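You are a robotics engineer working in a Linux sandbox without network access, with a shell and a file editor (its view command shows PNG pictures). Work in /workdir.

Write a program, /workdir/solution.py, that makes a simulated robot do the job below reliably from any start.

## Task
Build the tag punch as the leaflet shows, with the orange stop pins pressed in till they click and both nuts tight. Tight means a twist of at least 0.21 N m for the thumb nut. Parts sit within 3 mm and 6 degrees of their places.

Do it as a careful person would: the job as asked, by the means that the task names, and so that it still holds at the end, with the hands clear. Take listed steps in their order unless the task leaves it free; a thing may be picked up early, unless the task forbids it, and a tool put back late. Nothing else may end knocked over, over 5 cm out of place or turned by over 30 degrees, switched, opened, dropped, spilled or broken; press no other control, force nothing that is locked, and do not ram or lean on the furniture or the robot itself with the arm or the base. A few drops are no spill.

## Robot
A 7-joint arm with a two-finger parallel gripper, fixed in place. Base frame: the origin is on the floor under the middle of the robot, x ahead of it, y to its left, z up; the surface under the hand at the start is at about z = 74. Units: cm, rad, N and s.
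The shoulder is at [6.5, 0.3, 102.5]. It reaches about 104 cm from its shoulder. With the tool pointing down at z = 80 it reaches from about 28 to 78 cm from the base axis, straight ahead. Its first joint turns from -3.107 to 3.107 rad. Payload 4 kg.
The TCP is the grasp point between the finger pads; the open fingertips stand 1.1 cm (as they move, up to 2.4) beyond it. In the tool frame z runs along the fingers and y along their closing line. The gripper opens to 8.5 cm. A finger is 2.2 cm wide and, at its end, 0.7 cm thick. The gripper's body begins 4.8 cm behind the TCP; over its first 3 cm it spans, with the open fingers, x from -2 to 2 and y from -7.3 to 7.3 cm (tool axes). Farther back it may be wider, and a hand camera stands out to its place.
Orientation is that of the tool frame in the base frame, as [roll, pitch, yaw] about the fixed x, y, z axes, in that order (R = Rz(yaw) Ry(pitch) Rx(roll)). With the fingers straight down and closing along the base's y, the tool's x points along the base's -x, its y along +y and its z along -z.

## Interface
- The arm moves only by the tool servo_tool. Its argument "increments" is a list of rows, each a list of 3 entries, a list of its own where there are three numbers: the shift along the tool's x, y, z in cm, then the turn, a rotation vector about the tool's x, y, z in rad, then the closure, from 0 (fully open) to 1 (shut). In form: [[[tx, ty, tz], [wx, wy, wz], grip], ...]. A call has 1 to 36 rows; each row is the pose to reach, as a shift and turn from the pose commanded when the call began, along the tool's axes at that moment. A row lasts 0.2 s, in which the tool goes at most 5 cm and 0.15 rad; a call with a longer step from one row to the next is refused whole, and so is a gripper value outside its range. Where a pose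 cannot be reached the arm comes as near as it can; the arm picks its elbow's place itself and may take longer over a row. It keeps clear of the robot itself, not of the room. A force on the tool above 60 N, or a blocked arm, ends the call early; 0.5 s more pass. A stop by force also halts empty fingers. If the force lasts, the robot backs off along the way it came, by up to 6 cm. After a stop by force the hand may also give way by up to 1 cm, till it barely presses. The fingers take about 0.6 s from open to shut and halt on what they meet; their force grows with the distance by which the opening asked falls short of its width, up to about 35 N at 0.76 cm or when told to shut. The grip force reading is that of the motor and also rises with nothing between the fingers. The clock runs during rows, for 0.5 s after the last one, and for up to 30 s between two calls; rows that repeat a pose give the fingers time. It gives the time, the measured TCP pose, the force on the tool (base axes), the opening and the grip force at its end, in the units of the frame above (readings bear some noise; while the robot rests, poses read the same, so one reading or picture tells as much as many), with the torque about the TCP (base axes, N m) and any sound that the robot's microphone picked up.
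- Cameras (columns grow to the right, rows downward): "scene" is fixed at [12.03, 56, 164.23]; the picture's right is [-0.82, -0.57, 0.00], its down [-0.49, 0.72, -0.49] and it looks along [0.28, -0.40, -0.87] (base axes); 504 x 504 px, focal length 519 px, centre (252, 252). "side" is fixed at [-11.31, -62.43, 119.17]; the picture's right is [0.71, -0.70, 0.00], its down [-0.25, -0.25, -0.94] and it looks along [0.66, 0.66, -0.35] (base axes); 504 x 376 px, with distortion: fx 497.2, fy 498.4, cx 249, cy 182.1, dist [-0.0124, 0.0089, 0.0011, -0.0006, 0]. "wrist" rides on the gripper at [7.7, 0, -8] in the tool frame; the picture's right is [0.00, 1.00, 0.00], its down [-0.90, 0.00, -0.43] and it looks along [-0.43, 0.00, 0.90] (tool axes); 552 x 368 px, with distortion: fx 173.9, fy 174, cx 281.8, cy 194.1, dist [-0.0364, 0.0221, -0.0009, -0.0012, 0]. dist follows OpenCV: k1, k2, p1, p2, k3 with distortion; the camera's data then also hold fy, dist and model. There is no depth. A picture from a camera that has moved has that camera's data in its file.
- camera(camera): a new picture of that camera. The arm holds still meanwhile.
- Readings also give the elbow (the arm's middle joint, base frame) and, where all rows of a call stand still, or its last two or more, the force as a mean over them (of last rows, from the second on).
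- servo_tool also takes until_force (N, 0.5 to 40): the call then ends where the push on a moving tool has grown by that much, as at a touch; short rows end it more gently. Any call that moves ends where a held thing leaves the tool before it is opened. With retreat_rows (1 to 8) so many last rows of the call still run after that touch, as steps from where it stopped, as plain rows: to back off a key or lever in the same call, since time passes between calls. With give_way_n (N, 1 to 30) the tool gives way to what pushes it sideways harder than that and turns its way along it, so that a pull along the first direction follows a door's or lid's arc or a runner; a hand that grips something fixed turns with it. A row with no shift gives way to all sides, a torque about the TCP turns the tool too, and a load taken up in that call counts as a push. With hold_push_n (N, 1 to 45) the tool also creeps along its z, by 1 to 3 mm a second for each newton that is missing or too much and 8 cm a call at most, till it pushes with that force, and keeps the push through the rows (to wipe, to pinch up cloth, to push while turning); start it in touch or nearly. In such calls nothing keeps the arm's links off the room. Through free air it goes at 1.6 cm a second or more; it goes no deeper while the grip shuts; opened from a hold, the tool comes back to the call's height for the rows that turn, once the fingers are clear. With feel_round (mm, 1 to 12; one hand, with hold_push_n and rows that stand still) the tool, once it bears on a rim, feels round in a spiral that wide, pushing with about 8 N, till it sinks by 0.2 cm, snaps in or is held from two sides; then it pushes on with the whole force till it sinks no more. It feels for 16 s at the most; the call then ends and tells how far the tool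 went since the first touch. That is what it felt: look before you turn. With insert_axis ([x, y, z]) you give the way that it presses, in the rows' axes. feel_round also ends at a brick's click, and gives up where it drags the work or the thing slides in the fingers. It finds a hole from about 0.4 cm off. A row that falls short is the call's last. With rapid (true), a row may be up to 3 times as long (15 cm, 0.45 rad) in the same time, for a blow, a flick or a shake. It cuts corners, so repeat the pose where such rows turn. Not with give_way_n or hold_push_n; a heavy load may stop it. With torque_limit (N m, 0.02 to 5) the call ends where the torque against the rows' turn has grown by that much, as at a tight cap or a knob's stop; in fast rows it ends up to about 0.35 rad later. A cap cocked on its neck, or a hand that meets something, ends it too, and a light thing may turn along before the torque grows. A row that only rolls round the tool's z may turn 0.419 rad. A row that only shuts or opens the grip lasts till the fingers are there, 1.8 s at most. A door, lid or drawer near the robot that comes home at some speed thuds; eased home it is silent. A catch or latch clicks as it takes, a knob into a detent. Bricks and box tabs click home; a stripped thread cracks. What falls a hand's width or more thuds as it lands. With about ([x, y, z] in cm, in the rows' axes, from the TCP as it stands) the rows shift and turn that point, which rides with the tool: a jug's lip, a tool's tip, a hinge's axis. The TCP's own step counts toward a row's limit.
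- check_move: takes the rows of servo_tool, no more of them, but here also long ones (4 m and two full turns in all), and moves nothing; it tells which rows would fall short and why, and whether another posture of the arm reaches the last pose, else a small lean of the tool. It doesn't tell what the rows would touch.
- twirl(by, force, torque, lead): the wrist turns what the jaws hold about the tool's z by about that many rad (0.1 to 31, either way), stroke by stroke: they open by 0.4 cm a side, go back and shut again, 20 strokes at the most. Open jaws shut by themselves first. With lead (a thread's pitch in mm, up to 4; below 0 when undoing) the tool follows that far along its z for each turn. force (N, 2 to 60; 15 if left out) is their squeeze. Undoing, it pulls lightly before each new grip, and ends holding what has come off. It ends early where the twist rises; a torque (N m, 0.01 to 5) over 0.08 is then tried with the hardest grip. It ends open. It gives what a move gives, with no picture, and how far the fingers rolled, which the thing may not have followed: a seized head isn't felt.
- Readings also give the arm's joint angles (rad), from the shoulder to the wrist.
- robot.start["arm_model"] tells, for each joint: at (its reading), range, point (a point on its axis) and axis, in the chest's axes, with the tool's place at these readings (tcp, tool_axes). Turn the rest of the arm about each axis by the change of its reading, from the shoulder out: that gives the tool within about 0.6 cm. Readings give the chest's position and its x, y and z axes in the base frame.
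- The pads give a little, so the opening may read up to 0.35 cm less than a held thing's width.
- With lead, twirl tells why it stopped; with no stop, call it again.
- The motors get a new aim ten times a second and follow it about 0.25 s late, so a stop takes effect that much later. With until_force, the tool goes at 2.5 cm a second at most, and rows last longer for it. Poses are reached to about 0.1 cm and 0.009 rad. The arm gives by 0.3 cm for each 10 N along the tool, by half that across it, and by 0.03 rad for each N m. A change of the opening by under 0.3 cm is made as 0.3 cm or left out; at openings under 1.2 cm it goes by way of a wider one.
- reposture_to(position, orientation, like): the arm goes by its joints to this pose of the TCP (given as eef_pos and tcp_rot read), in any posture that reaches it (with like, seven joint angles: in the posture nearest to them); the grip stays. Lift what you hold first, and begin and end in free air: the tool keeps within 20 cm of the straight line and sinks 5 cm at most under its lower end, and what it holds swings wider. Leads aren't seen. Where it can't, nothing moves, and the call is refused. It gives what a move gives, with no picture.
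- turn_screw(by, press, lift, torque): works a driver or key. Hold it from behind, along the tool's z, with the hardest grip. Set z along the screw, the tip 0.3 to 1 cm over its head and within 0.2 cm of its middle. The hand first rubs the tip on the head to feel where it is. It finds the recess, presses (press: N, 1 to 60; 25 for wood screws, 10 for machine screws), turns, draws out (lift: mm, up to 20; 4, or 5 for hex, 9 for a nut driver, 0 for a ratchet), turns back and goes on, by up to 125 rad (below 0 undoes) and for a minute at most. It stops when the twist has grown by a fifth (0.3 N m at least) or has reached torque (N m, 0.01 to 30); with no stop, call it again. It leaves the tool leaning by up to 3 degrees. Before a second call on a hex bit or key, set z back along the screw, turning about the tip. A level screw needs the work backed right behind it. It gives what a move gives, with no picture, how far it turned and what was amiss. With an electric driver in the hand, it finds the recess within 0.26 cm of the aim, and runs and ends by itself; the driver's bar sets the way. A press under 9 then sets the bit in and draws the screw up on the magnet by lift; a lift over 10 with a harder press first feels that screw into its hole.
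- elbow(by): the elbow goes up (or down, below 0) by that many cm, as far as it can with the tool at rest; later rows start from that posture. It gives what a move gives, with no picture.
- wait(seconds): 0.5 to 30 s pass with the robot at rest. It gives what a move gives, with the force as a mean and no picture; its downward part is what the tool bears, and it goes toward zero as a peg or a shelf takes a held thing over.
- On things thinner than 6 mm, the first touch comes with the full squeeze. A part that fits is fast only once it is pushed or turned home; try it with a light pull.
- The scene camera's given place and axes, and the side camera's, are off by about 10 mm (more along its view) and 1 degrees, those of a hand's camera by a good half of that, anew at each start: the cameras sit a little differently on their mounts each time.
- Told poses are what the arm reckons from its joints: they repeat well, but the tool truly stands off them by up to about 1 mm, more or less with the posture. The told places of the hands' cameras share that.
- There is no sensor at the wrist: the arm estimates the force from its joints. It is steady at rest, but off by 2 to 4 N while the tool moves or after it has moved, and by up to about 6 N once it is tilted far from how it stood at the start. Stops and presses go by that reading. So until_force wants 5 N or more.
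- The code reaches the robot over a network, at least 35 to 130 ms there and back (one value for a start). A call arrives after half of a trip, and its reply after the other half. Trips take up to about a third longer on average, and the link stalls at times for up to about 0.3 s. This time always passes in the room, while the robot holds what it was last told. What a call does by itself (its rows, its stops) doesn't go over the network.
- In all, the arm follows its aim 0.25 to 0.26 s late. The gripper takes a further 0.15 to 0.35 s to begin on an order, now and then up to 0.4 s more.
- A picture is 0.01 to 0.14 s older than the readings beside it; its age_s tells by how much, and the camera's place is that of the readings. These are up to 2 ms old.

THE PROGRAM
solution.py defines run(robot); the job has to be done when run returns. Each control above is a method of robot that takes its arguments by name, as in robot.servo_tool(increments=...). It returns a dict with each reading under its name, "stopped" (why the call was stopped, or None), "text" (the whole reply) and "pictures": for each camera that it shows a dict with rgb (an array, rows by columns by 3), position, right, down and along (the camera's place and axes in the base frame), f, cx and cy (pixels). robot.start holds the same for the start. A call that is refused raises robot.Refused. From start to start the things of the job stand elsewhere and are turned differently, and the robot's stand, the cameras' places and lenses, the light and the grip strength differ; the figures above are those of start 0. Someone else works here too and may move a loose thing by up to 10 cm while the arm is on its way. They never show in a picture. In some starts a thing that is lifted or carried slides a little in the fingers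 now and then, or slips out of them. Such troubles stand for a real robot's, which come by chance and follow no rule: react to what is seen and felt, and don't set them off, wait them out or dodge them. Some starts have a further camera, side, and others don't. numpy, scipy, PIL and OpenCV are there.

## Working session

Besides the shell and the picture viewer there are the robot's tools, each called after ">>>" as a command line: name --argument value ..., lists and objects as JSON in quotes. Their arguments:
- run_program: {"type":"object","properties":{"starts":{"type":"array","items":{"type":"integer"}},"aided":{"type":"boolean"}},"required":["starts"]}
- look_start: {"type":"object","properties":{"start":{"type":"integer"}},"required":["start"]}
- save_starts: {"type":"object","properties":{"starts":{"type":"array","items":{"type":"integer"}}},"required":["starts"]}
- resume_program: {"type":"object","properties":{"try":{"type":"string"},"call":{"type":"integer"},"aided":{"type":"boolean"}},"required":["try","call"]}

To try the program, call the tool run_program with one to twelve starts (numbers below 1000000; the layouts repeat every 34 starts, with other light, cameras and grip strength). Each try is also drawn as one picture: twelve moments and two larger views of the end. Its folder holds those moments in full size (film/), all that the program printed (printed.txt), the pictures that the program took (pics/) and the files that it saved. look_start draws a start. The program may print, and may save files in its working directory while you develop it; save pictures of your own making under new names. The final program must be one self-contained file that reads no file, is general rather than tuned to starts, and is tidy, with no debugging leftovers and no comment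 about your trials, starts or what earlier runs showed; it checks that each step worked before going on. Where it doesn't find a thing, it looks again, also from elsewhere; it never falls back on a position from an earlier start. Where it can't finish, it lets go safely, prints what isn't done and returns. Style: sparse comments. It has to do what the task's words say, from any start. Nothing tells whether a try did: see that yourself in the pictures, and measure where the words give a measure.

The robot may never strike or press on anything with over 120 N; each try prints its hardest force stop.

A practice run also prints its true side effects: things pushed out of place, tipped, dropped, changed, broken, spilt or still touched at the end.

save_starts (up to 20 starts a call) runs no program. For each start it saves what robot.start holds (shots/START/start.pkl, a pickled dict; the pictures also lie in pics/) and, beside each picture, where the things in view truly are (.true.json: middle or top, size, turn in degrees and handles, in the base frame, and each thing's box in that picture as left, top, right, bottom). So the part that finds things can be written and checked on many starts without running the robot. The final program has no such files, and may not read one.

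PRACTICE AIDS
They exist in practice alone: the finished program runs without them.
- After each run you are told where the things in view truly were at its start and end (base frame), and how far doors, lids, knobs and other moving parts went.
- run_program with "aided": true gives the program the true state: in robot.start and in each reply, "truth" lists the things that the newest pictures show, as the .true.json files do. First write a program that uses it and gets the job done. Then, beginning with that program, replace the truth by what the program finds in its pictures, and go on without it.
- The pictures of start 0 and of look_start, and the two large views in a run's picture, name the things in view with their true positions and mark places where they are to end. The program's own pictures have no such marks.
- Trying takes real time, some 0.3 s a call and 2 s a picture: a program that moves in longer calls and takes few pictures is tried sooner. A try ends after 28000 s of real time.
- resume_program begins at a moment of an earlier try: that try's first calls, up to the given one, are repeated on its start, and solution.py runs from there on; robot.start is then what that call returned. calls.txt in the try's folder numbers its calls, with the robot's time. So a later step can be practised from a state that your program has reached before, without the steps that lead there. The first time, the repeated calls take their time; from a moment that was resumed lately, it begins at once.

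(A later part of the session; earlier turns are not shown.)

```bash
cd /workdir; ls; wc -l src/*; cat build.py; cat src/10_geometry.py src/15_parts.py
```

```text
__pycache__
bak
build.py
dev.py
dev_collect.py
dev_drops.py
dev_quick.py
e1.py
e10.py
e11.py
e12.py
e2.py
e3.py
e4.py
e5.py
e6.py
e7.py
e8.py
e9.py
ed.py
g1.py
g2.py
g3.py
lg.py
lg2.py
mont.py
p_base.pkl
pic.py
pics
pp.py
replay.py
rp.py
runs
shots
sn.py
solution.py
src
st.py
start0
t1.py
t10.py
t11.py
t12.py
t13.py
t14.py
t15.py
t16.py
t17.py
t18.py
t19.py
t2.py
t20.py
t21.py
t22.py
t23.py
t3.py
t30.py
t31.py
t32.py
t33.py
t34.py
t35.py
t36.py
t37.py
t38.py
t39.py
t4.py
t40.py
t41.py
t42.py
t43.py
t44.py
t45.py
t46.py
t47.py
t48.py
t49.py
t5.py
t50.py
t51.py
t52.py
t53.py
t54.py
t55.py
t56.py
t57.py
t58.py
t59.py
t6.py
t60.py
t7.py
t8.py
t9.py
tp.py
truth.py
v
x1.py
xe.py
xlib.py
xt.py
xv.py
  189 src/10_geometry.py
  172 src/15_parts.py
  165 src/20_arm.py
  171 src/30_vision.py
  150 src/40_plan.py
  275 src/45_bench.py
   32 src/50_room.py
  171 src/55_grips.py
  466 src/60_job.py
 1791 total
import glob,sys
mode=sys.argv[1] if len(sys.argv)>1 else ''
s=''.join(open(f).read() for f in sorted(glob.glob('/workdir/src/[1-8]*.py')))
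if mode=='final': s=''.join(l for l in s.splitlines(True) if not l.rstrip().endswith('#D'))
else: s+=open('/workdir/dev.py').read()+(open(f'/workdir/dev_{mode}.py').read() if mode else '')
compile(s,'solution.py','exec'); open('/workdir/solution.py','w').write(s); print(mode or 'dev',len(s.splitlines()),'lines')
"""Builds the tag punch: finds the parts with the hand camera, then fits them in the leaflet's order."""
from dataclasses import dataclass
from functools import cached_property

import cv2
import numpy as np
from scipy.spatial.transform import Rotation

TABLE = 74.0
UP = np.array([0.0, 0.0, 1.0])


class Setback(Exception):
    """A step did not work out; the text says what was seen or felt."""

    def __init__(self, text, hand=None):
        super().__init__(text)
        self.hand = hand  # the pose that the hand could not get to, if that was the trouble


# ---------------------------------------------------------------- geometry

def wrap(angle):
    return (angle + np.pi) % (2 * np.pi) - np.pi


def turn(vector):
    return cv2.Rodrigues(np.asarray(vector, float))[0]


def turn_of(matrix):
    return Rotation.from_matrix(matrix).as_rotvec()


def unit(vector):
    return vector / np.maximum(np.linalg.norm(vector, axis=-1, keepdims=True), 1e-9)


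def flat(angle):
    return np.array([np.cos(angle), np.sin(angle), 0.0])


def apart(a, b):
    return float(np.hypot(a[0] - b[0], a[1] - b[1]))


def score_of(entry):
    return entry[0]


class Pose:
    def __init__(self, p=(0, 0, 0), R=None):
        self.p = np.array(p, float)
        self.R = np.eye(3) if R is None else np.array(R, float)

    def __mul__(self, other):
        return Pose(self.at(other.p), self.R @ other.R)

    def at(self, points):
        return np.asarray(points, float) @ self.R.T + self.p

    def local(self, points):
        return (np.asarray(points, float) - self.p) @ self.R

    def inverse(self):
        return Pose(-self.p @ self.R, self.R.T)

    def moved(self, shift):
        return Pose(self.p + shift, self.R)

    def raised(self, by):
        return self.moved(by * UP)

    @property
    def yaw(self):
        return float(np.arctan2(self.R[1, 0], self.R[0, 0]))

    @property
    def tilt(self):
        return float(np.arccos(np.clip(abs(self.R[2, 2]), 0, 1)))


def angle_between(a, b):
    return float(np.arccos(np.clip((np.trace(a.R.T @ b.R) - 1) / 2, -1, 1)))


def level(p, yaw=0.0):
    return Pose(p, turn(yaw * UP))


def between(a, b, step):
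    spin = turn_of(a.R.T @ b.R)
    n = int(max(1, np.ceil(np.linalg.norm(b.p - a.p) / step), np.ceil(np.linalg.norm(spin) / 0.14)))
    return [Pose(a.p + (b.p - a.p) * k / n, a.R @ turn(spin * k / n)) for k in range(1, n + 1)]


def hand_axes(heading, lean=0.0):
    """Fingers down, the camera on the side of heading; lean swings the fingers toward that side."""
    return turn(heading * UP) @ np.diag([1.0, -1.0, -1.0]) @ turn([0, lean, 0])


@dataclass
class Solid:
    """A box, or a drum about its z axis."""
    frame: Pose
    half: np.ndarray
    round: bool = False

    def placed(self, pose):
        return Solid(pose * self.frame, self.half, self.round)

    def distance(self, points):
        d = np.abs(self.frame.local(points))
        if self.round:
            d = np.stack([np.hypot(d[..., 0], d[..., 1]) - self.half[0], d[..., 2] - self.half[2]], -1)
        else:
            d = d - self.half
        return np.linalg.norm(np.maximum(d, 0), axis=-1) + np.minimum(d.max(-1), 0)

    def entry(self, points, eye, swell):
        """How much of the way from eye to each point lies before the solid."""
        half, origin = self.half + swell, self.frame.local(eye)
        ray = self.frame.local(points) - origin
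        ray[np.abs(ray) < 1e-9] = 1e-9
        a, b = (-half - origin) / ray, (half - origin) / ray
        enter, leave = np.minimum(a, b).max(1), np.maximum(a, b).min(1)
        if self.round:
            square = (ray[:, :2] ** 2).sum(1)
            middle = -(ray[:, :2] @ origin[:2]) / square
            chord = np.sqrt(np.maximum(middle ** 2 - (origin[:2] @ origin[:2] - half[0] ** 2) / square, 0))
            enter, leave = np.maximum(enter, middle - chord), np.minimum(leave, middle + chord)
        return np.where((enter < leave) & (leave > 0), enter, 1.0)

    def skin(self, spacing):
        """Points spread over the surface."""
        counts = np.ceil(2 * self.half / spacing).astype(int) + 1
        if self.round:
            counts[:2] = max(counts[0], 5)
        grid = np.stack(np.meshgrid(*[np.linspace(-1, 1, n) for n in counts]), -1).reshape(-1, 3)
        grid = grid[np.abs(grid).max(1) > 0.999]
        if self.round:
            grid[:, :2] = unit(grid[:, :2]) * np.abs(grid[:, :2]).max(1, keepdims=True)
        return self.frame.at(grid * self.half)


def box(x, y, z):
    spans = np.sort(np.array([x, y, z], float))
    return Solid(Pose(spans.mean(1)), np.diff(spans).ravel() / 2)


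def drum(radius, low, high, x=0.0, y=0.0):
    return Solid(Pose((x, y, (low + high) / 2)), np.array([radius, radius, (high - low) / 2]), True)


def lowest(solids, pose):
    """The height of the lowest corner of these solids when their frame is at pose."""
    return min(pose.at(solid.frame.p)[2] - np.abs(pose.R[2] @ solid.frame.R) @ solid.half for solid in solids)


def free_way(points, eye, solids, swell):
    way = np.ones(len(points))
    for solid in solids:
        way = np.minimum(way, solid.entry(points, eye, swell))
    return way


def hidden(points, eye, solids, swell):
    return free_way(points, eye, solids, swell) < 1


def finger_reach(opening):
    """How far the fingertips stand beyond the TCP; they swing on a parallel linkage."""
    return float(np.sqrt(5.715 ** 2 - (opening / 2 - 0.5) ** 2) - 3.27)


def finger_solids(opening):
    tip, gap = finger_reach(opening), opening / 2
    solids = [box((-1.95, 1.95), (-7.2, 7.2), (-10.4, -5.2))]
    for s in (-1, 1):
        solids += [box((-1.1, 1.1), (s * gap, s * (gap + 0.72)), (tip - 3.8, tip)),
                   box((-0.8, 0.8), (s * gap, s * (gap + 1.35)), (tip - 3.8, tip - 0.5)),
                   box((-1.5, 1.5), (s * gap, s * (gap + 3.2)), (tip - 5.2, tip - 3.7)),
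                   box((-1.95, 1.95), (s * min(gap, 1.0), s * min(gap + 4.5, 7.4)), (tip - 7.6, tip - 5.0))]
    return solids


HAND_BODY = [drum(3.9, -16, -10.2), drum(4.7, -34, -16), box((-5.6, -1.9), (-1.8, 1.8), (-12.6, -8.6)),
             box((6.4, 10.1), (-1.6, 1.6), (-12, -8.2)), box((3.7, 6.5), (-0.8, 0.8), (-12.5, -10)),
             box((3.7, 8.3), (-4.7, 4.7), (-17.6, -13.3))]


# ---------------------------------------------------------------- the parts

def circle(x, y, z, radius):
    a = np.linspace(0, 2 * np.pi, int(14 + 16 * radius), endpoint=False)
    return (np.c_[x + radius * np.cos(a), y + radius * np.sin(a), z + 0 * a], np.c_[-np.sin(a), np.cos(a), 0 * a])


def stroke(a, b):
    a, b = np.array(a, float), np.array(b, float)
    n = int(np.ceil(np.linalg.norm(b - a) / 0.35))
    return a + np.outer((np.arange(n) + 0.5) / n, b - a), np.tile(unit(b - a), (n, 1))


@dataclass(eq=False)
class Kind:
    """A part's shape, from the middle of its underside. The first solid is the one that is gripped."""
    name: str
    colour: str
    solids: list
    holes: list = ()
    plain: bool = False  # top and sides look alike, so that only the outline shows well
    stand: float = 0.0  # height of the rack or block that it is laid out on
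    grip: float = 0.15  # height of the fingertips above its underside
    squeeze: float = 9.0
    slope: float = 0.0

    def __post_init__(self):
        self.body = self.solids[0]
        self.round = self.body.round
        self.width = 2 * self.body.half[1]
        self.centre = self.body.frame.p
        self.height = self.centre[2] + self.body.half[2]
        self.reversible = len(self.solids) == 1
        self.flip = Pose(2 * self.centre, turn([np.pi, 0, 0]))

    def lying(self, yaw=0.0):
        """The pose of a round part on its side, its middle over the origin. A punch leans on its tip."""
        return level(self.width / 2 * UP, yaw) * Pose(R=turn([0, np.pi / 2 - self.slope, 0])) * Pose(-self.centre)

    def across(self, hold):
        """The width between the fingers: a part is held by its sides, or else by its ends."""
        return self.height if abs(hold.R[1, 2]) > 0.7 else self.width

    def edges(self, eye):
        """Points and tangents of the edges that show best from eye, in the part's own frame."""
        side = 1 if eye[2] > self.centre[2] else -1
        face = self.centre[2] + side * self.body.half[2]
        sidelong = self.round and abs(unit(eye - self.centre)[2]) < 0.55
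        curves = [circle(x, y, face, radius) for x, y, radius in self.holes if not sidelong]
        for solid in self.solids:
            (x, y, z), (a, b, c) = solid.frame.p, solid.half
            near, far = z + side * c, z - side * c
            if solid.round:
                toward = np.arctan2(eye[1] - y, eye[0] - x)
                spread = np.arccos(min(1.0, a / max(apart(eye, (x, y)), 1e-6)))
                points, tangents = circle(x, y, near, a)
                facing = (points - (x, y, near)) @ flat(toward) > a * np.cos(spread)
                rim = facing != (side * (eye[2] - near) > 0) if sidelong else slice(None)
                curves.append((points[rim], tangents[rim]))
                if self.plain or c > 3 * a or sidelong:
                    flanks = [np.array([x, y, 0]) + a * flat(toward + s * spread) for s in (-1, 1)]
                    curves += [stroke(p + near * UP, p + far * UP) for p in flanks if spread > 0.5]
                    curves.append((points[facing] + (far - near) * UP, tangents[facing]))
            else:
                corners = np.array([(a, b), (-a, b), (-a, -b), (a, -b), (a, b)]) + (x, y)
                facing = [eye[1] > y + b, eye[0] < x - a, eye[1] < y - b, eye[0] > x + a]
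                for p, q, faces in zip(corners, corners[1:], facing):
                    at = far if self.plain and faces else near
                    curves.append(stroke((*p, at), (*q, at)))
        points, tangents = (np.vstack(part) for part in zip(*curves))
        shown = ~hidden(points, eye, self.solids, -0.03)
        return points[shown], tangents[shown]


POSTS = (-7.8, 7.8)
POCKETS = (-4.2, 0.0, 4.2)
PIN_HOLES = ((-4.0, 3.7), (4.0, 3.7))
BASE_TOP, POST_TOP, NUT_TIGHT, STUD_TOP = 2.2, 9.9, 10.35, 12.15
LEAD = 0.125


def ring(name, colour, radius, height, bore, **more):
    return Kind(name, colour, [drum(radius, 0, height)], [(0, 0, bore)], **more)


def plate(name, colour, height, bore=None, **more):
    holes = [(x, 0, 0.64) for x in POSTS] + [(x, 0, bore) for x in POCKETS if bore]
    return Kind(name, colour, [box((-9.7, 9.7), (-2, 2), (0, height))], holes, stand=1.2, **more)


BASE = Kind("base", "other", [box((-10, 10), (-4.0, 5.2), (0, BASE_TOP))]
            + [drum(0.6, BASE_TOP, POST_TOP - 0.25, x) for x in POSTS]
            + [drum(0.29, STUD_TOP - 0.1, STUD_TOP, x) for x in POSTS],
            [(x, 0, 0.84) for x in POCKETS] + [(x, y, 0.33) for x, y in PIN_HOLES])
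STUDS = [drum(0.4, POST_TOP - 0.25, STUD_TOP, x) for x in POSTS]
BUTTON = Kind("die button", "black", [drum(0.79, 0.03, 1.76)], [(0, 0, 0.37)], plain=True, grip=0.75)
COLLAR = ring("spacer collar", "yellow", 1.17, 0.8, 0.67, grip=0.12)
SPRING = Kind("rubber spring", "red", [drum(1.38, 0.15, 2.3)], [(0, 0, 0.62)], plain=True, grip=0.5, squeeze=0.65)
WASHER = ring("washer", "grey", 1.17, 0.4, 0.46, stand=1.1, grip=-0.25)
NUT = ring("thumb nut", "yellow", 1.46, 1.5, 0.47, grip=0.3)
PIN = Kind("stop pin", "orange", [drum(0.69, 0.8, 2.6), drum(0.28, 0, 0.8)], plain=True, stand=3.6, grip=1.25)
PUNCH = Kind("hole punch", "grey", [drum(0.62, 3.9, 4.75), drum(0.25, 0, 3.9)], grip=3.95, slope=0.097)
# On its side the polished punch mirrors the table, so that only its upper part shows.
GLINT = Kind("hole punch", "grey", [drum(0.46, 3.9, 4.75), drum(0.18, 0, 3.9)])
DIE_PLATE = plate("die plate", "grey", 0.8, 0.86)
STRIPPER = plate("stripper plate", "yellow", 0.8, 0.36)
PUNCH_PLATE = plate("punch plate", "black", 0.8, 0.32, plain=True)
HEAD_PLATE = plate("head plate", "blue", 1.2, grip=0.3)
BLOCK = Kind("pin block", "timber", [box((-11.1, 11.1), (-2.2, 2.2), (0, 4.4))])
STAND = Kind("washer stand", "timber", [box((-5, 5), (-1, 1), (0, 0.4))]
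             + [box((x - 0.7, x + 0.7), (-1.8, 1.8), (0, 1.1)) for x in (-3, 3)])
HOLDERS = {PIN: BLOCK, WASHER: STAND}
LEAFLET = Kind("leaflet", "white", [box((-21, 21), (0, 29.7), (-0.3, 0))])


@dataclass(eq=False)
class Thing:
    kind: Kind
    pose: Pose
    views: tuple = ()  # the close pictures in which it was made out, if it had to be searched for

    @property
    def solids(self):
        return [solid.placed(self.pose) for solid in self.kind.solids]

    @property
    def middle(self):
        return self.pose.at(self.kind.centre)

    @property
    def fallen(self):
        return self.kind.round and self.pose.R[2, 2] < 0.999

    @property
    def faint(self):
        return self.kind is PUNCH and self.pose.tilt > 1

    @property
    def rolling(self):
        """Whether it lies on its side on the bare table, its x axis pointing down."""
        return self.pose.R[2, 0] < -0.99 and abs(self.middle[2] - TABLE - self.kind.width / 2) < 0.04


@dataclass(eq=False)
class Seat:
    """A part's place in the base's frame."""
    kind: Kind
    x: float
    y: float
    z: float
    gates: tuple  # heights at which it may catch on its way down
    catch: float  # how far off it may be and still go in
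    drop: float = 0.0  # the last of the way, where the fingers cannot follow

    def pose(self, z, spin=0.0):
        return level((self.x, self.y, z), spin)


ON_POSTS = (STUD_TOP, POST_TOP)
SEATS = [*[Seat(BUTTON, x, 0, 1.2, (BASE_TOP,), 0.05, 0.42) for x in POCKETS],
         *[Seat(PIN, x, y, 1.4, (BASE_TOP,), 0.09) for x, y in PIN_HOLES],
         Seat(DIE_PLATE, 0, 0, 2.2, (*ON_POSTS, 3.0), 0.08),
         *[Seat(COLLAR, x, 0, 3.0, ON_POSTS, 0.1, 2.1) for x in POSTS],
         Seat(STRIPPER, 0, 0, 3.8, ON_POSTS, 0.08),
         *[Seat(SPRING, x, 0, 4.6, ON_POSTS, 0.1, 0.15) for x in POSTS],
         Seat(PUNCH_PLATE, 0, 0, 7.0, ON_POSTS, 0.08),
         *[Seat(PUNCH, x, 0, 4.0, (7.8, 4.6), 0.08, 0.1) for x in POCKETS],
         Seat(HEAD_PLATE, 0, 0, 8.8, ON_POSTS, 0.08),
         *[Seat(WASHER, x, 0, 10.0, (STUD_TOP,), 0.1, 0.45) for x in POSTS],
         *[Seat(NUT, x, 0, 11.07, (STUD_TOP,), 0.1) for x in POSTS]]
```

```bash
cd /workdir; cat src/20_arm.py
```

```text
# ---------------------------------------------------------------- the arm

class Arm:
    """Moves the tool in base coordinates and keeps the arm in its elbow-up posture."""
    UPPER, FORE, HAND = 42.08, 31.43, 30.95
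    MOST_TWIST = 2.75

    def __init__(self, robot):
        self.robot = robot
        self.shoulder = np.array(robot.start["chest position"]) + [*robot.start["arm_model"]["point"][0][:2], 0]
        self.clicked = False
        self.read(robot.start)
        self.aim = self.pose
        self.closure = float(np.clip(1 - self.opening / 8.5, 0, 1))

    def read(self, reply):
        self.reply = reply
        self.pose = Pose(reply["eef_pos"], Rotation.from_euler("xyz", reply["tcp_rot"]).as_matrix())
        self.opening = reply["opening"]
        self.force = np.array(reply["wrist_force"])
        self.joints = reply["joint angles"]
        self.clicked |= any(line.startswith("heard") and ("snap" in line or "click" in line)
                            for line in reply["text"].lower().splitlines())

    def polar(self, p):
        d = np.asarray(p)[:2] - self.shoulder[:2]
        return float(np.arctan2(d[1], d[0])), float(np.hypot(*d))

    def point(self, azimuth, radius, z):
        return np.array([*(self.shoulder + radius * flat(azimuth))[:2], z])

    def twist(self, pose):
        return wrap(pose.yaw - self.polar(pose.p)[0])

    def stretch(self, pose):
        return float(np.linalg.norm(pose.p - self.HAND * pose.R[:, 2] - self.shoulder))

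    def reaches(self, pose):
        if not (25.2 < self.stretch(pose) < 72.3 and abs(self.twist(pose)) < self.MOST_TWIST - pose.tilt):
            return False
        if pose.tilt < 0.35:
            return True
        azimuth, shoulder, _, elbow = self.posture(pose)[:4]
        fingers = pose.R[:, 2] @ turn(azimuth * UP) @ turn([0, shoulder + elbow, 0])
        return -0.33 < fingers[2] < 0.97 and abs(np.arctan2(fingers[1], fingers[0])) < 1.9

    def drawn_in(self, pose):
        """The pose, shifted toward or away from the shoulder till the arm reaches it."""
        outward = flat(self.polar(pose.p)[0])
        for _ in range(80):
            stretch = self.stretch(pose)
            if 25.2 < stretch < 72.3:
                break
            pose = pose.moved(outward * (0.5 if stretch < 50 else -0.5))
        return pose

    def posture(self, pose):
        wrist = pose.p - self.HAND * pose.R[:, 2]
        azimuth, radius = self.polar(wrist)
        d = np.clip(self.stretch(pose), 24.5, 73.4)
        elbow = np.arccos((d * d - self.UPPER ** 2 - self.FORE ** 2) / (2 * self.UPPER * self.FORE))
        shoulder = np.arctan2(radius, wrist[2] - self.shoulder[2]) - np.arcsin(self.FORE * np.sin(elbow) / d)
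        return [azimuth, shoulder, 0.0, elbow, 0.0, np.pi - shoulder - elbow, self.twist(pose)]

    def unwind(self, pose):
        self.read(self.robot.reposture_to(position=pose.p.tolist(), like=[float(q) for q in self.posture(pose)],
                                          orientation=Rotation.from_matrix(pose.R).as_euler("xyz").tolist()))
        self.aim = pose

    def follow(self, poses, touching=False, **options):
        """Runs one row per pose; tells whether the last one was reached."""
        while poses:
            rows = []
            for pose in poses[:36]:
                spin = turn_of(self.aim.R.T @ pose.R)
                if np.linalg.norm(spin) > 2.8:
                    break
                rows.append([self.aim.local(pose.p).tolist(), spin.tolist(), self.closure])
            self.read(self.robot.servo_tool(increments=rows, **options))
            self.aim, poses = poses[len(rows) - 1], poses[len(rows):]
            miss, spin = self.pose.p - self.aim.p, turn_of(self.aim.R.T @ self.pose.R)
            if self.reply["stopped"] or "out of reach" in self.reply["text"]:
                self.aim = self.pose
                return False
            if not touching:
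                # The commanded pose is not told, so its estimate is drawn toward the measured one.
                far = np.linalg.norm(miss) > 0.15 or np.linalg.norm(spin) > 0.012
                gain = 1.0 if far else 0.15
                self.aim = Pose(self.aim.p + gain * miss, self.aim.R @ turn(gain * spin))
                if np.linalg.norm(miss) > 1.0 or np.linalg.norm(spin) > 0.05:
                    return False
        return True

    def line(self, goal, step=2.5, rest=0, **options):
        return self.follow(between(self.aim, goal, step) + [goal] * rest, **options)

    def move(self, goal, **options):
        if not self.line(goal, **options):
            raise Setback("the arm stopped short of its aim", goal)

    def ease(self, goal, limit=10, step=0.35):
        """Moves till the goal is reached or something resists; tells which. The force reading can stop it for nothing."""
        start, way = self.aim, unit(goal.p - self.aim.p)
        for _ in range(3):
            before = self.pose
            if not self.line(goal, step, touching=True, until_force=limit):
                self.aim = Pose(start.p + way * ((self.pose.p - start.p) @ way), goal.R)
            if (goal.p - self.pose.p) @ way < 0.15:
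                return True
            if np.linalg.norm(self.pose.p - before.p) < 0.15:
                break
        return False

    def press(self, place, most, floor):
        """Pushes down over place till a click, that force or that height. The arm bends aside under load."""
        idle = self.force
        while not self.clicked and self.force[2] - idle[2] < most and self.pose.p[2] > floor:
            x, y, _ = place - self.pose.p + 0.007 * (self.force - idle)
            if not self.line(self.aim.moved((x, y, -0.25)), step=0.1, touching=True) or self.aim.p[2] < floor - 2.6:
                break
            note("<%.2f %.2f %.2f F%s>" % (*(self.pose.p - place), (self.force - idle).round()), end="")  #D

    def relax(self):
        """Takes the load off whatever the hand bears on."""
        self.line(Pose(self.pose.p, self.aim.R), step=0.5, touching=True)

    def shaft(self, pose, z):
        """Poses from this one up to the height z: straight up as far as the arm reaches, then inward."""
        n = int(np.ceil(max(z - pose.p[2], 0) / 2.5))
        return [pose] + [self.drawn_in(pose.raised((z - pose.p[2]) * k / n)) for k in range(1, n + 1)]

    def arc(self, start, goal):
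        """Poses along an arc about the shoulder, the hand turning the way that the last joint allows."""
        def split(pose):
            return (np.array([*self.polar(pose.p), pose.p[2], self.twist(pose)]),
                    turn_of(hand_axes(pose.yaw).T @ pose.R))
        (a, lean_a), (b, lean_b) = split(start), split(goal)
        a[3] = self.joints[6] + wrap(a[3] - self.joints[6])
        d = b - a
        length = np.linalg.norm([d[0] * max(a[1], b[1]), d[1], d[2]])
        n = int(np.ceil(max(1, length / 3.5, (abs(d[0] + d[3]) + np.linalg.norm(lean_b - lean_a)) / 0.135)))
        poses = []
        for k in np.arange(1, n + 1) / n:
            azimuth, radius, z, twist = a + d * k
            axes = hand_axes(azimuth + twist) @ turn(lean_a + (lean_b - lean_a) * k)
            poses.append(self.drawn_in(Pose(self.point(azimuth, radius, z), axes)))
        return poses

    def run(self, poses):
        rows = []
        for a, b in zip([self.aim] + poses, poses):
            rows += between(a, b, 4.0)
        return self.follow(rows)

    def twirl(self, by):
        """Turns a nut; gives how far, and whether the twist rose to tight."""
        self.read(self.robot.twirl(by=by, force=20, torque=0.3 if by > 0 else 0.45, lead=np.copysign(1.25, by)))
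        self.aim = self.pose
        return abs(self.reply["fingers rolled"]), "torque asked" in (self.reply["stopped"] or "")

    def jaws(self, opening):
        self.closure = float(np.clip(1 - opening / 8.5, 0, 1))
        self.follow([self.aim], touching=True)
```

```bash
cd /workdir; cat src/55_grips.py src/50_room.py
```

```text
# ---------------------------------------------------------------- choosing how to hold a part

AMPLE, SCANT = 0.55, 0.15
CAMERA = (7.7, 0, -8)


@dataclass
class Grip:
    hold: Pose  # the part, in the hand's frame
    twin: Pose  # a turn that leaves the part looking the same
    opening: float

    def hand(self, pose):
        return pose * self.twin * self.hold.inverse()


def hold_at(kind, lean, tips):
    axes = hand_axes(0, lean)
    return Pose(tips - finger_reach(kind.width) * axes[:, 2], axes).inverse()


def seating_holds(kind):
    """For each lean, the holds that leave the part's foot free, with their costs."""
    for lean in (0, 0.1, -0.1, 0.2, -0.2, 0.3, -0.3, 0.4, 0.5, 0.6, 0.7, 0.8):
        # A leaning hand is shifted so that the lower corners of its fingertips take the part.
        aside = 0.8 * np.sign(lean) if kind is WASHER else np.clip(1.8 * lean, -0.5, 0.5)
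        tips = np.array([aside, 0, kind.grip + 1.1 * abs(np.sin(lean))])
        shifts = [(x, 0, z) for x in ((0,) if kind.round else (0, 1.5, -1.5, 3, -3, 4.5, -4.5))
                  for z in ((0, 0.2) if kind is WASHER else (0,) if kind.round else (0, 0.3))]
        yield [(5 * abs(lean) + 0.4 * abs(x) + 3 * z, hold_at(kind, lean, tips + (x, y, z))) for x, y, z in shifts]


def righting_holds(kind):
    """For each lean, the holds in which the pads cover enough of a round part, with their costs."""
    length = 2 * kind.body.half[2]
    axis = kind.centre + np.outer(np.linspace(-0.48, 0.48, 13), length * UP)
    for lean in np.arange(-15, 16) * np.pi / 20:
        axes, holds = hand_axes(0, lean), []
        for across in (0, -0.4, 0.4, -0.8, 0.8):
            for deep in (-0.2, 0, 0.15, 0.3, 0.45, 0.7):
                hold = hold_at(kind, lean, kind.centre + axes @ (across, 0, deep))
                x, _, z = hold.at(axis).T
                covered = np.mean((np.abs(x) < 1.05) & (z < finger_reach(kind.width) - 0.03))
                if covered * length > min(0.55, 0.7 * length):
                    holds.append((lean ** 2 + 0.5 * (lean < -0.5) + 2.5 * (1 - covered) + 0.5 * abs(across) - deep, hold))
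        yield holds


def endwise_holds(kind):
    """The holds by a round part's two ends, with their costs."""
    for side in (1, -1):
        axes = np.array([[0, 0, 1.0], [side, 0, 0], [0, side, 0]])
        yield [(4 + abs(across) - deep,
                Pose(kind.height / 2 * UP + axes @ (across, 0, deep - finger_reach(kind.height)), axes).inverse())
               for across in (0, -0.4, 0.4, -0.8, 0.8) for deep in (0.1, 0.25, 0.5)]


def spins_of(kind):
    return np.arange(0, 2 * np.pi, np.pi / 12 if kind.round else np.pi)


def best_of(options, room_of):
    """The cheapest option with ample room, or else the one with the most."""
    best, most = None, SCANT
    for _, option in sorted(options, key=score_of):
        room = room_of(option, most)
        if room >= AMPLE:
            return option
        if room > most + 0.03:
            best, most = option, room
    return best


def sunk(hand, opening):
    """How far the fingertips would have to go into the table; they may just graze it."""
    return max(0.0, TABLE - 0.08 - lowest(finger_solids(opening)[1:3] + finger_solids(opening)[5:7], hand))


class Planner:
    def __init__(self, arm, bench):
        self.arm, self.bench = arm, bench
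        self.shunned = []  # poses that the hand failed to get to

    def awkward(self, hand, target=None, screens=()):
        blind = target is not None and hidden(np.array([target]), hand.at(CAMERA), screens, 0.6)[0]
        failed = sum(ramp(apart(hand.p, pose.p), 6, 0) * ramp(angle_between(hand, pose), 0.6, 0) for pose in self.shunned)
        return 0.12 * self.arm.twist(hand) ** 2 + 1.5 * blind + 4 * failed

    def way_in(self, seat, hold, opening):
        """The turn about the seat's axis that lets the hand bring a part down to it, or None."""
        base, obstacles = self.bench.base.pose, self.bench.obstacles()
        posts = self.bench.base.solids[1:] if seat.gates[0] < POST_TOP else []
        heights = np.arange(seat.z + seat.drop, STUD_TOP + 2, 1.0)
        options = []
        for spin in spins_of(seat.kind):
            hands = [base * seat.pose(z, spin) * hold.inverse() for z in heights]
            if self.arm.reaches(hands[0]) and self.arm.reaches(hands[0].raised(seat.gates[0] + 1 - heights[0])):
                cost = self.awkward(hands[0].raised(2), (base * seat.pose(seat.gates[0])).p, posts)
                options.append((cost + 0.3 * abs(np.cos(spin)), (spin, hands)))
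        best = best_of(options, lambda option, least: obstacles.least_room(option[1], opening, enough=least))
        return best and best[0]

    def way_down(self, kind, hold, near, lying=False):
        """The pose in which a part held like this can be set down on a bare place, or None.

        A lying part is best laid with its top away from the robot; from there it is righted most easily."""
        arm, width = self.arm, kind.across(hold)
        rest = kind.lying() * level((0, 0, 0), -np.arctan2(hold.R[2, 1], hold.R[2, 0])) if lying else Pose()
        short = sunk(Pose(TABLE * UP) * rest * hold.inverse(), width)
        if short > (0.6 if lying else 0.1):
            return None
        obstacles, options = self.bench.obstacles(), []
        for place, room in self.bench.bare:
            azimuth, radius = arm.polar(place)
            room = min([room] + [thing.solids[0].distance(place) for thing in self.bench.loose if apart(thing.middle, place) < 22])
            if 36 < radius < 66 and room > (4 if kind.round else 8):
                options.append((0.03 * apart(place, near) + 0.05 * abs(radius - 50) - 0.5 * min(room, 11), place, azimuth))
        poses = [(cost + lying * abs(twist), level(place + short * UP, azimuth + twist) * rest) for cost, place, azimuth
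                 in sorted(options, key=score_of)[:14] for twist in (0, -0.7, 0.7, -1.4, 1.4)]

        def room_of(pose, least):
            hands = [(pose * hold.inverse()).raised(by) for by in (0, 4, 12)]
            load = [solid.placed(hold) for solid in kind.solids]
            return obstacles.least_room(hands, width + 1.2, load, least) if all(map(arm.reaches, hands)) else -1

        return best_of([(cost + self.awkward(pose * hold.inverse()), pose) for cost, pose in poses], room_of)

    def grip(self, thing, holds, serves):
        """A grip that takes the part where it lies, with one of these holds that serves what follows; or None."""
        kind, obstacles = thing.kind, self.bench.obstacles(thing)
        screens = self.bench.screens(thing.middle, thing)
        twins = [level((0, 0, 0), spin) for spin in spins_of(kind)]
        if thing.fallen:
            up = thing.pose.R[2]
            twins = [level((0, 0, 0), np.arctan2(up[1], up[0])) * twin for twin in twins]
            twins += [twin * kind.flip for twin in twins if kind.reversible]
        options, serving = [], {}
        for group in filter(None, holds):
            for twin in twins:
                axes = (thing.pose * twin * group[0][1].inverse()).R
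                if axes[2, 2] > -0.35 or abs(axes[2, 1]) > (0.3 if kind.round else 0.7):
                    continue
                for cost, hold in group:
                    hand = Grip(hold, twin, 0).hand(thing.pose)
                    if self.arm.reaches(hand) and self.arm.reaches(hand.raised(4)):
                        cost += self.awkward(hand, thing.middle, screens) + thing.fallen * (hand.tilt ** 2 + 6 * abs(axes[2, 1]))
                        options += [(cost + extra, Grip(hold, twin, kind.across(hold) + 2 * gap))
                                    for gap, extra in ((0.7, 0), (0.35, 0.6))]

        def room_of(grip, least):
            hand, width = grip.hand(thing.pose), kind.across(grip.hold)
            if serving.get(grip.hold) is False or sunk(hand, grip.opening) or sunk(hand, width):
                return -1
            room = obstacles.least_room(self.arm.shaft(hand, TABLE + 18), grip.opening, enough=least)
            if room > least:
                room = min(room, obstacles.room(hand, width) + 0.25)
            if room > least and grip.hold not in serving:
                serving[grip.hold] = serves(grip.hold) is not None
            return room if serving.get(grip.hold, True) else -1

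        return best_of(options, room_of)

    def to_seat(self, thing, seat):
        return self.grip(thing, seating_holds(thing.kind), lambda hold: self.way_in(seat, hold, thing.kind.width + 0.8))

    def to_table(self, thing, lying):
        kind = thing.kind
        holds = [*righting_holds(kind), *(endwise_holds(kind) if lying else ())] if kind.round else seating_holds(kind)
        return self.grip(thing, holds, lambda hold: self.way_down(kind, hold, thing.middle, lying))


# ---------------------------------------------------------------- keeping clear

class Obstacles:
    """What the hand has to keep clear of, as a cloud of points."""

    def __init__(self, things, clutter):
        solids = [(solid, {LEAFLET: 1.2, STAND: 0.25}.get(thing.kind, 0.6)) for thing in things for solid in thing.solids]
        solids += [(stud.placed(thing.pose), 0.6) for thing in things if thing.kind is BASE for stud in STUDS]
        self.points = np.vstack([clutter] + [solid.skin(spacing) for solid, spacing in solids])

    def room(self, hand, opening, load=()):
        """The least gap around the hand. The fingertips may come close to what lies under them."""
        fingers = [solid.placed(Pose((0, 0, -0.4))) for solid in finger_solids(opening)[1:]]
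        body = finger_solids(opening)[:1] + HAND_BODY
        local = hand.local(self.points)
        local = local[(np.abs(local[:, :2]) < 14).all(1) & (local[:, 2] < 10) & (local[:, 2] > -38)]
        least = 3.0
        for solids, spare in ((fingers, 0.0), (body, 0.2), (load, 0.0)):
            for solid in solids:
                least = min(least, lowest([solid], hand) - TABLE + 0.6 - 6 * spare,
                            solid.distance(local).min(initial=9) - spare)
        return least

    def least_room(self, hands, opening, load=(), enough=0.0):
        least = 3.0
        for hand in hands:
            least = min(least, self.room(hand, opening, load))
            if least < enough:
                break
        return least
```

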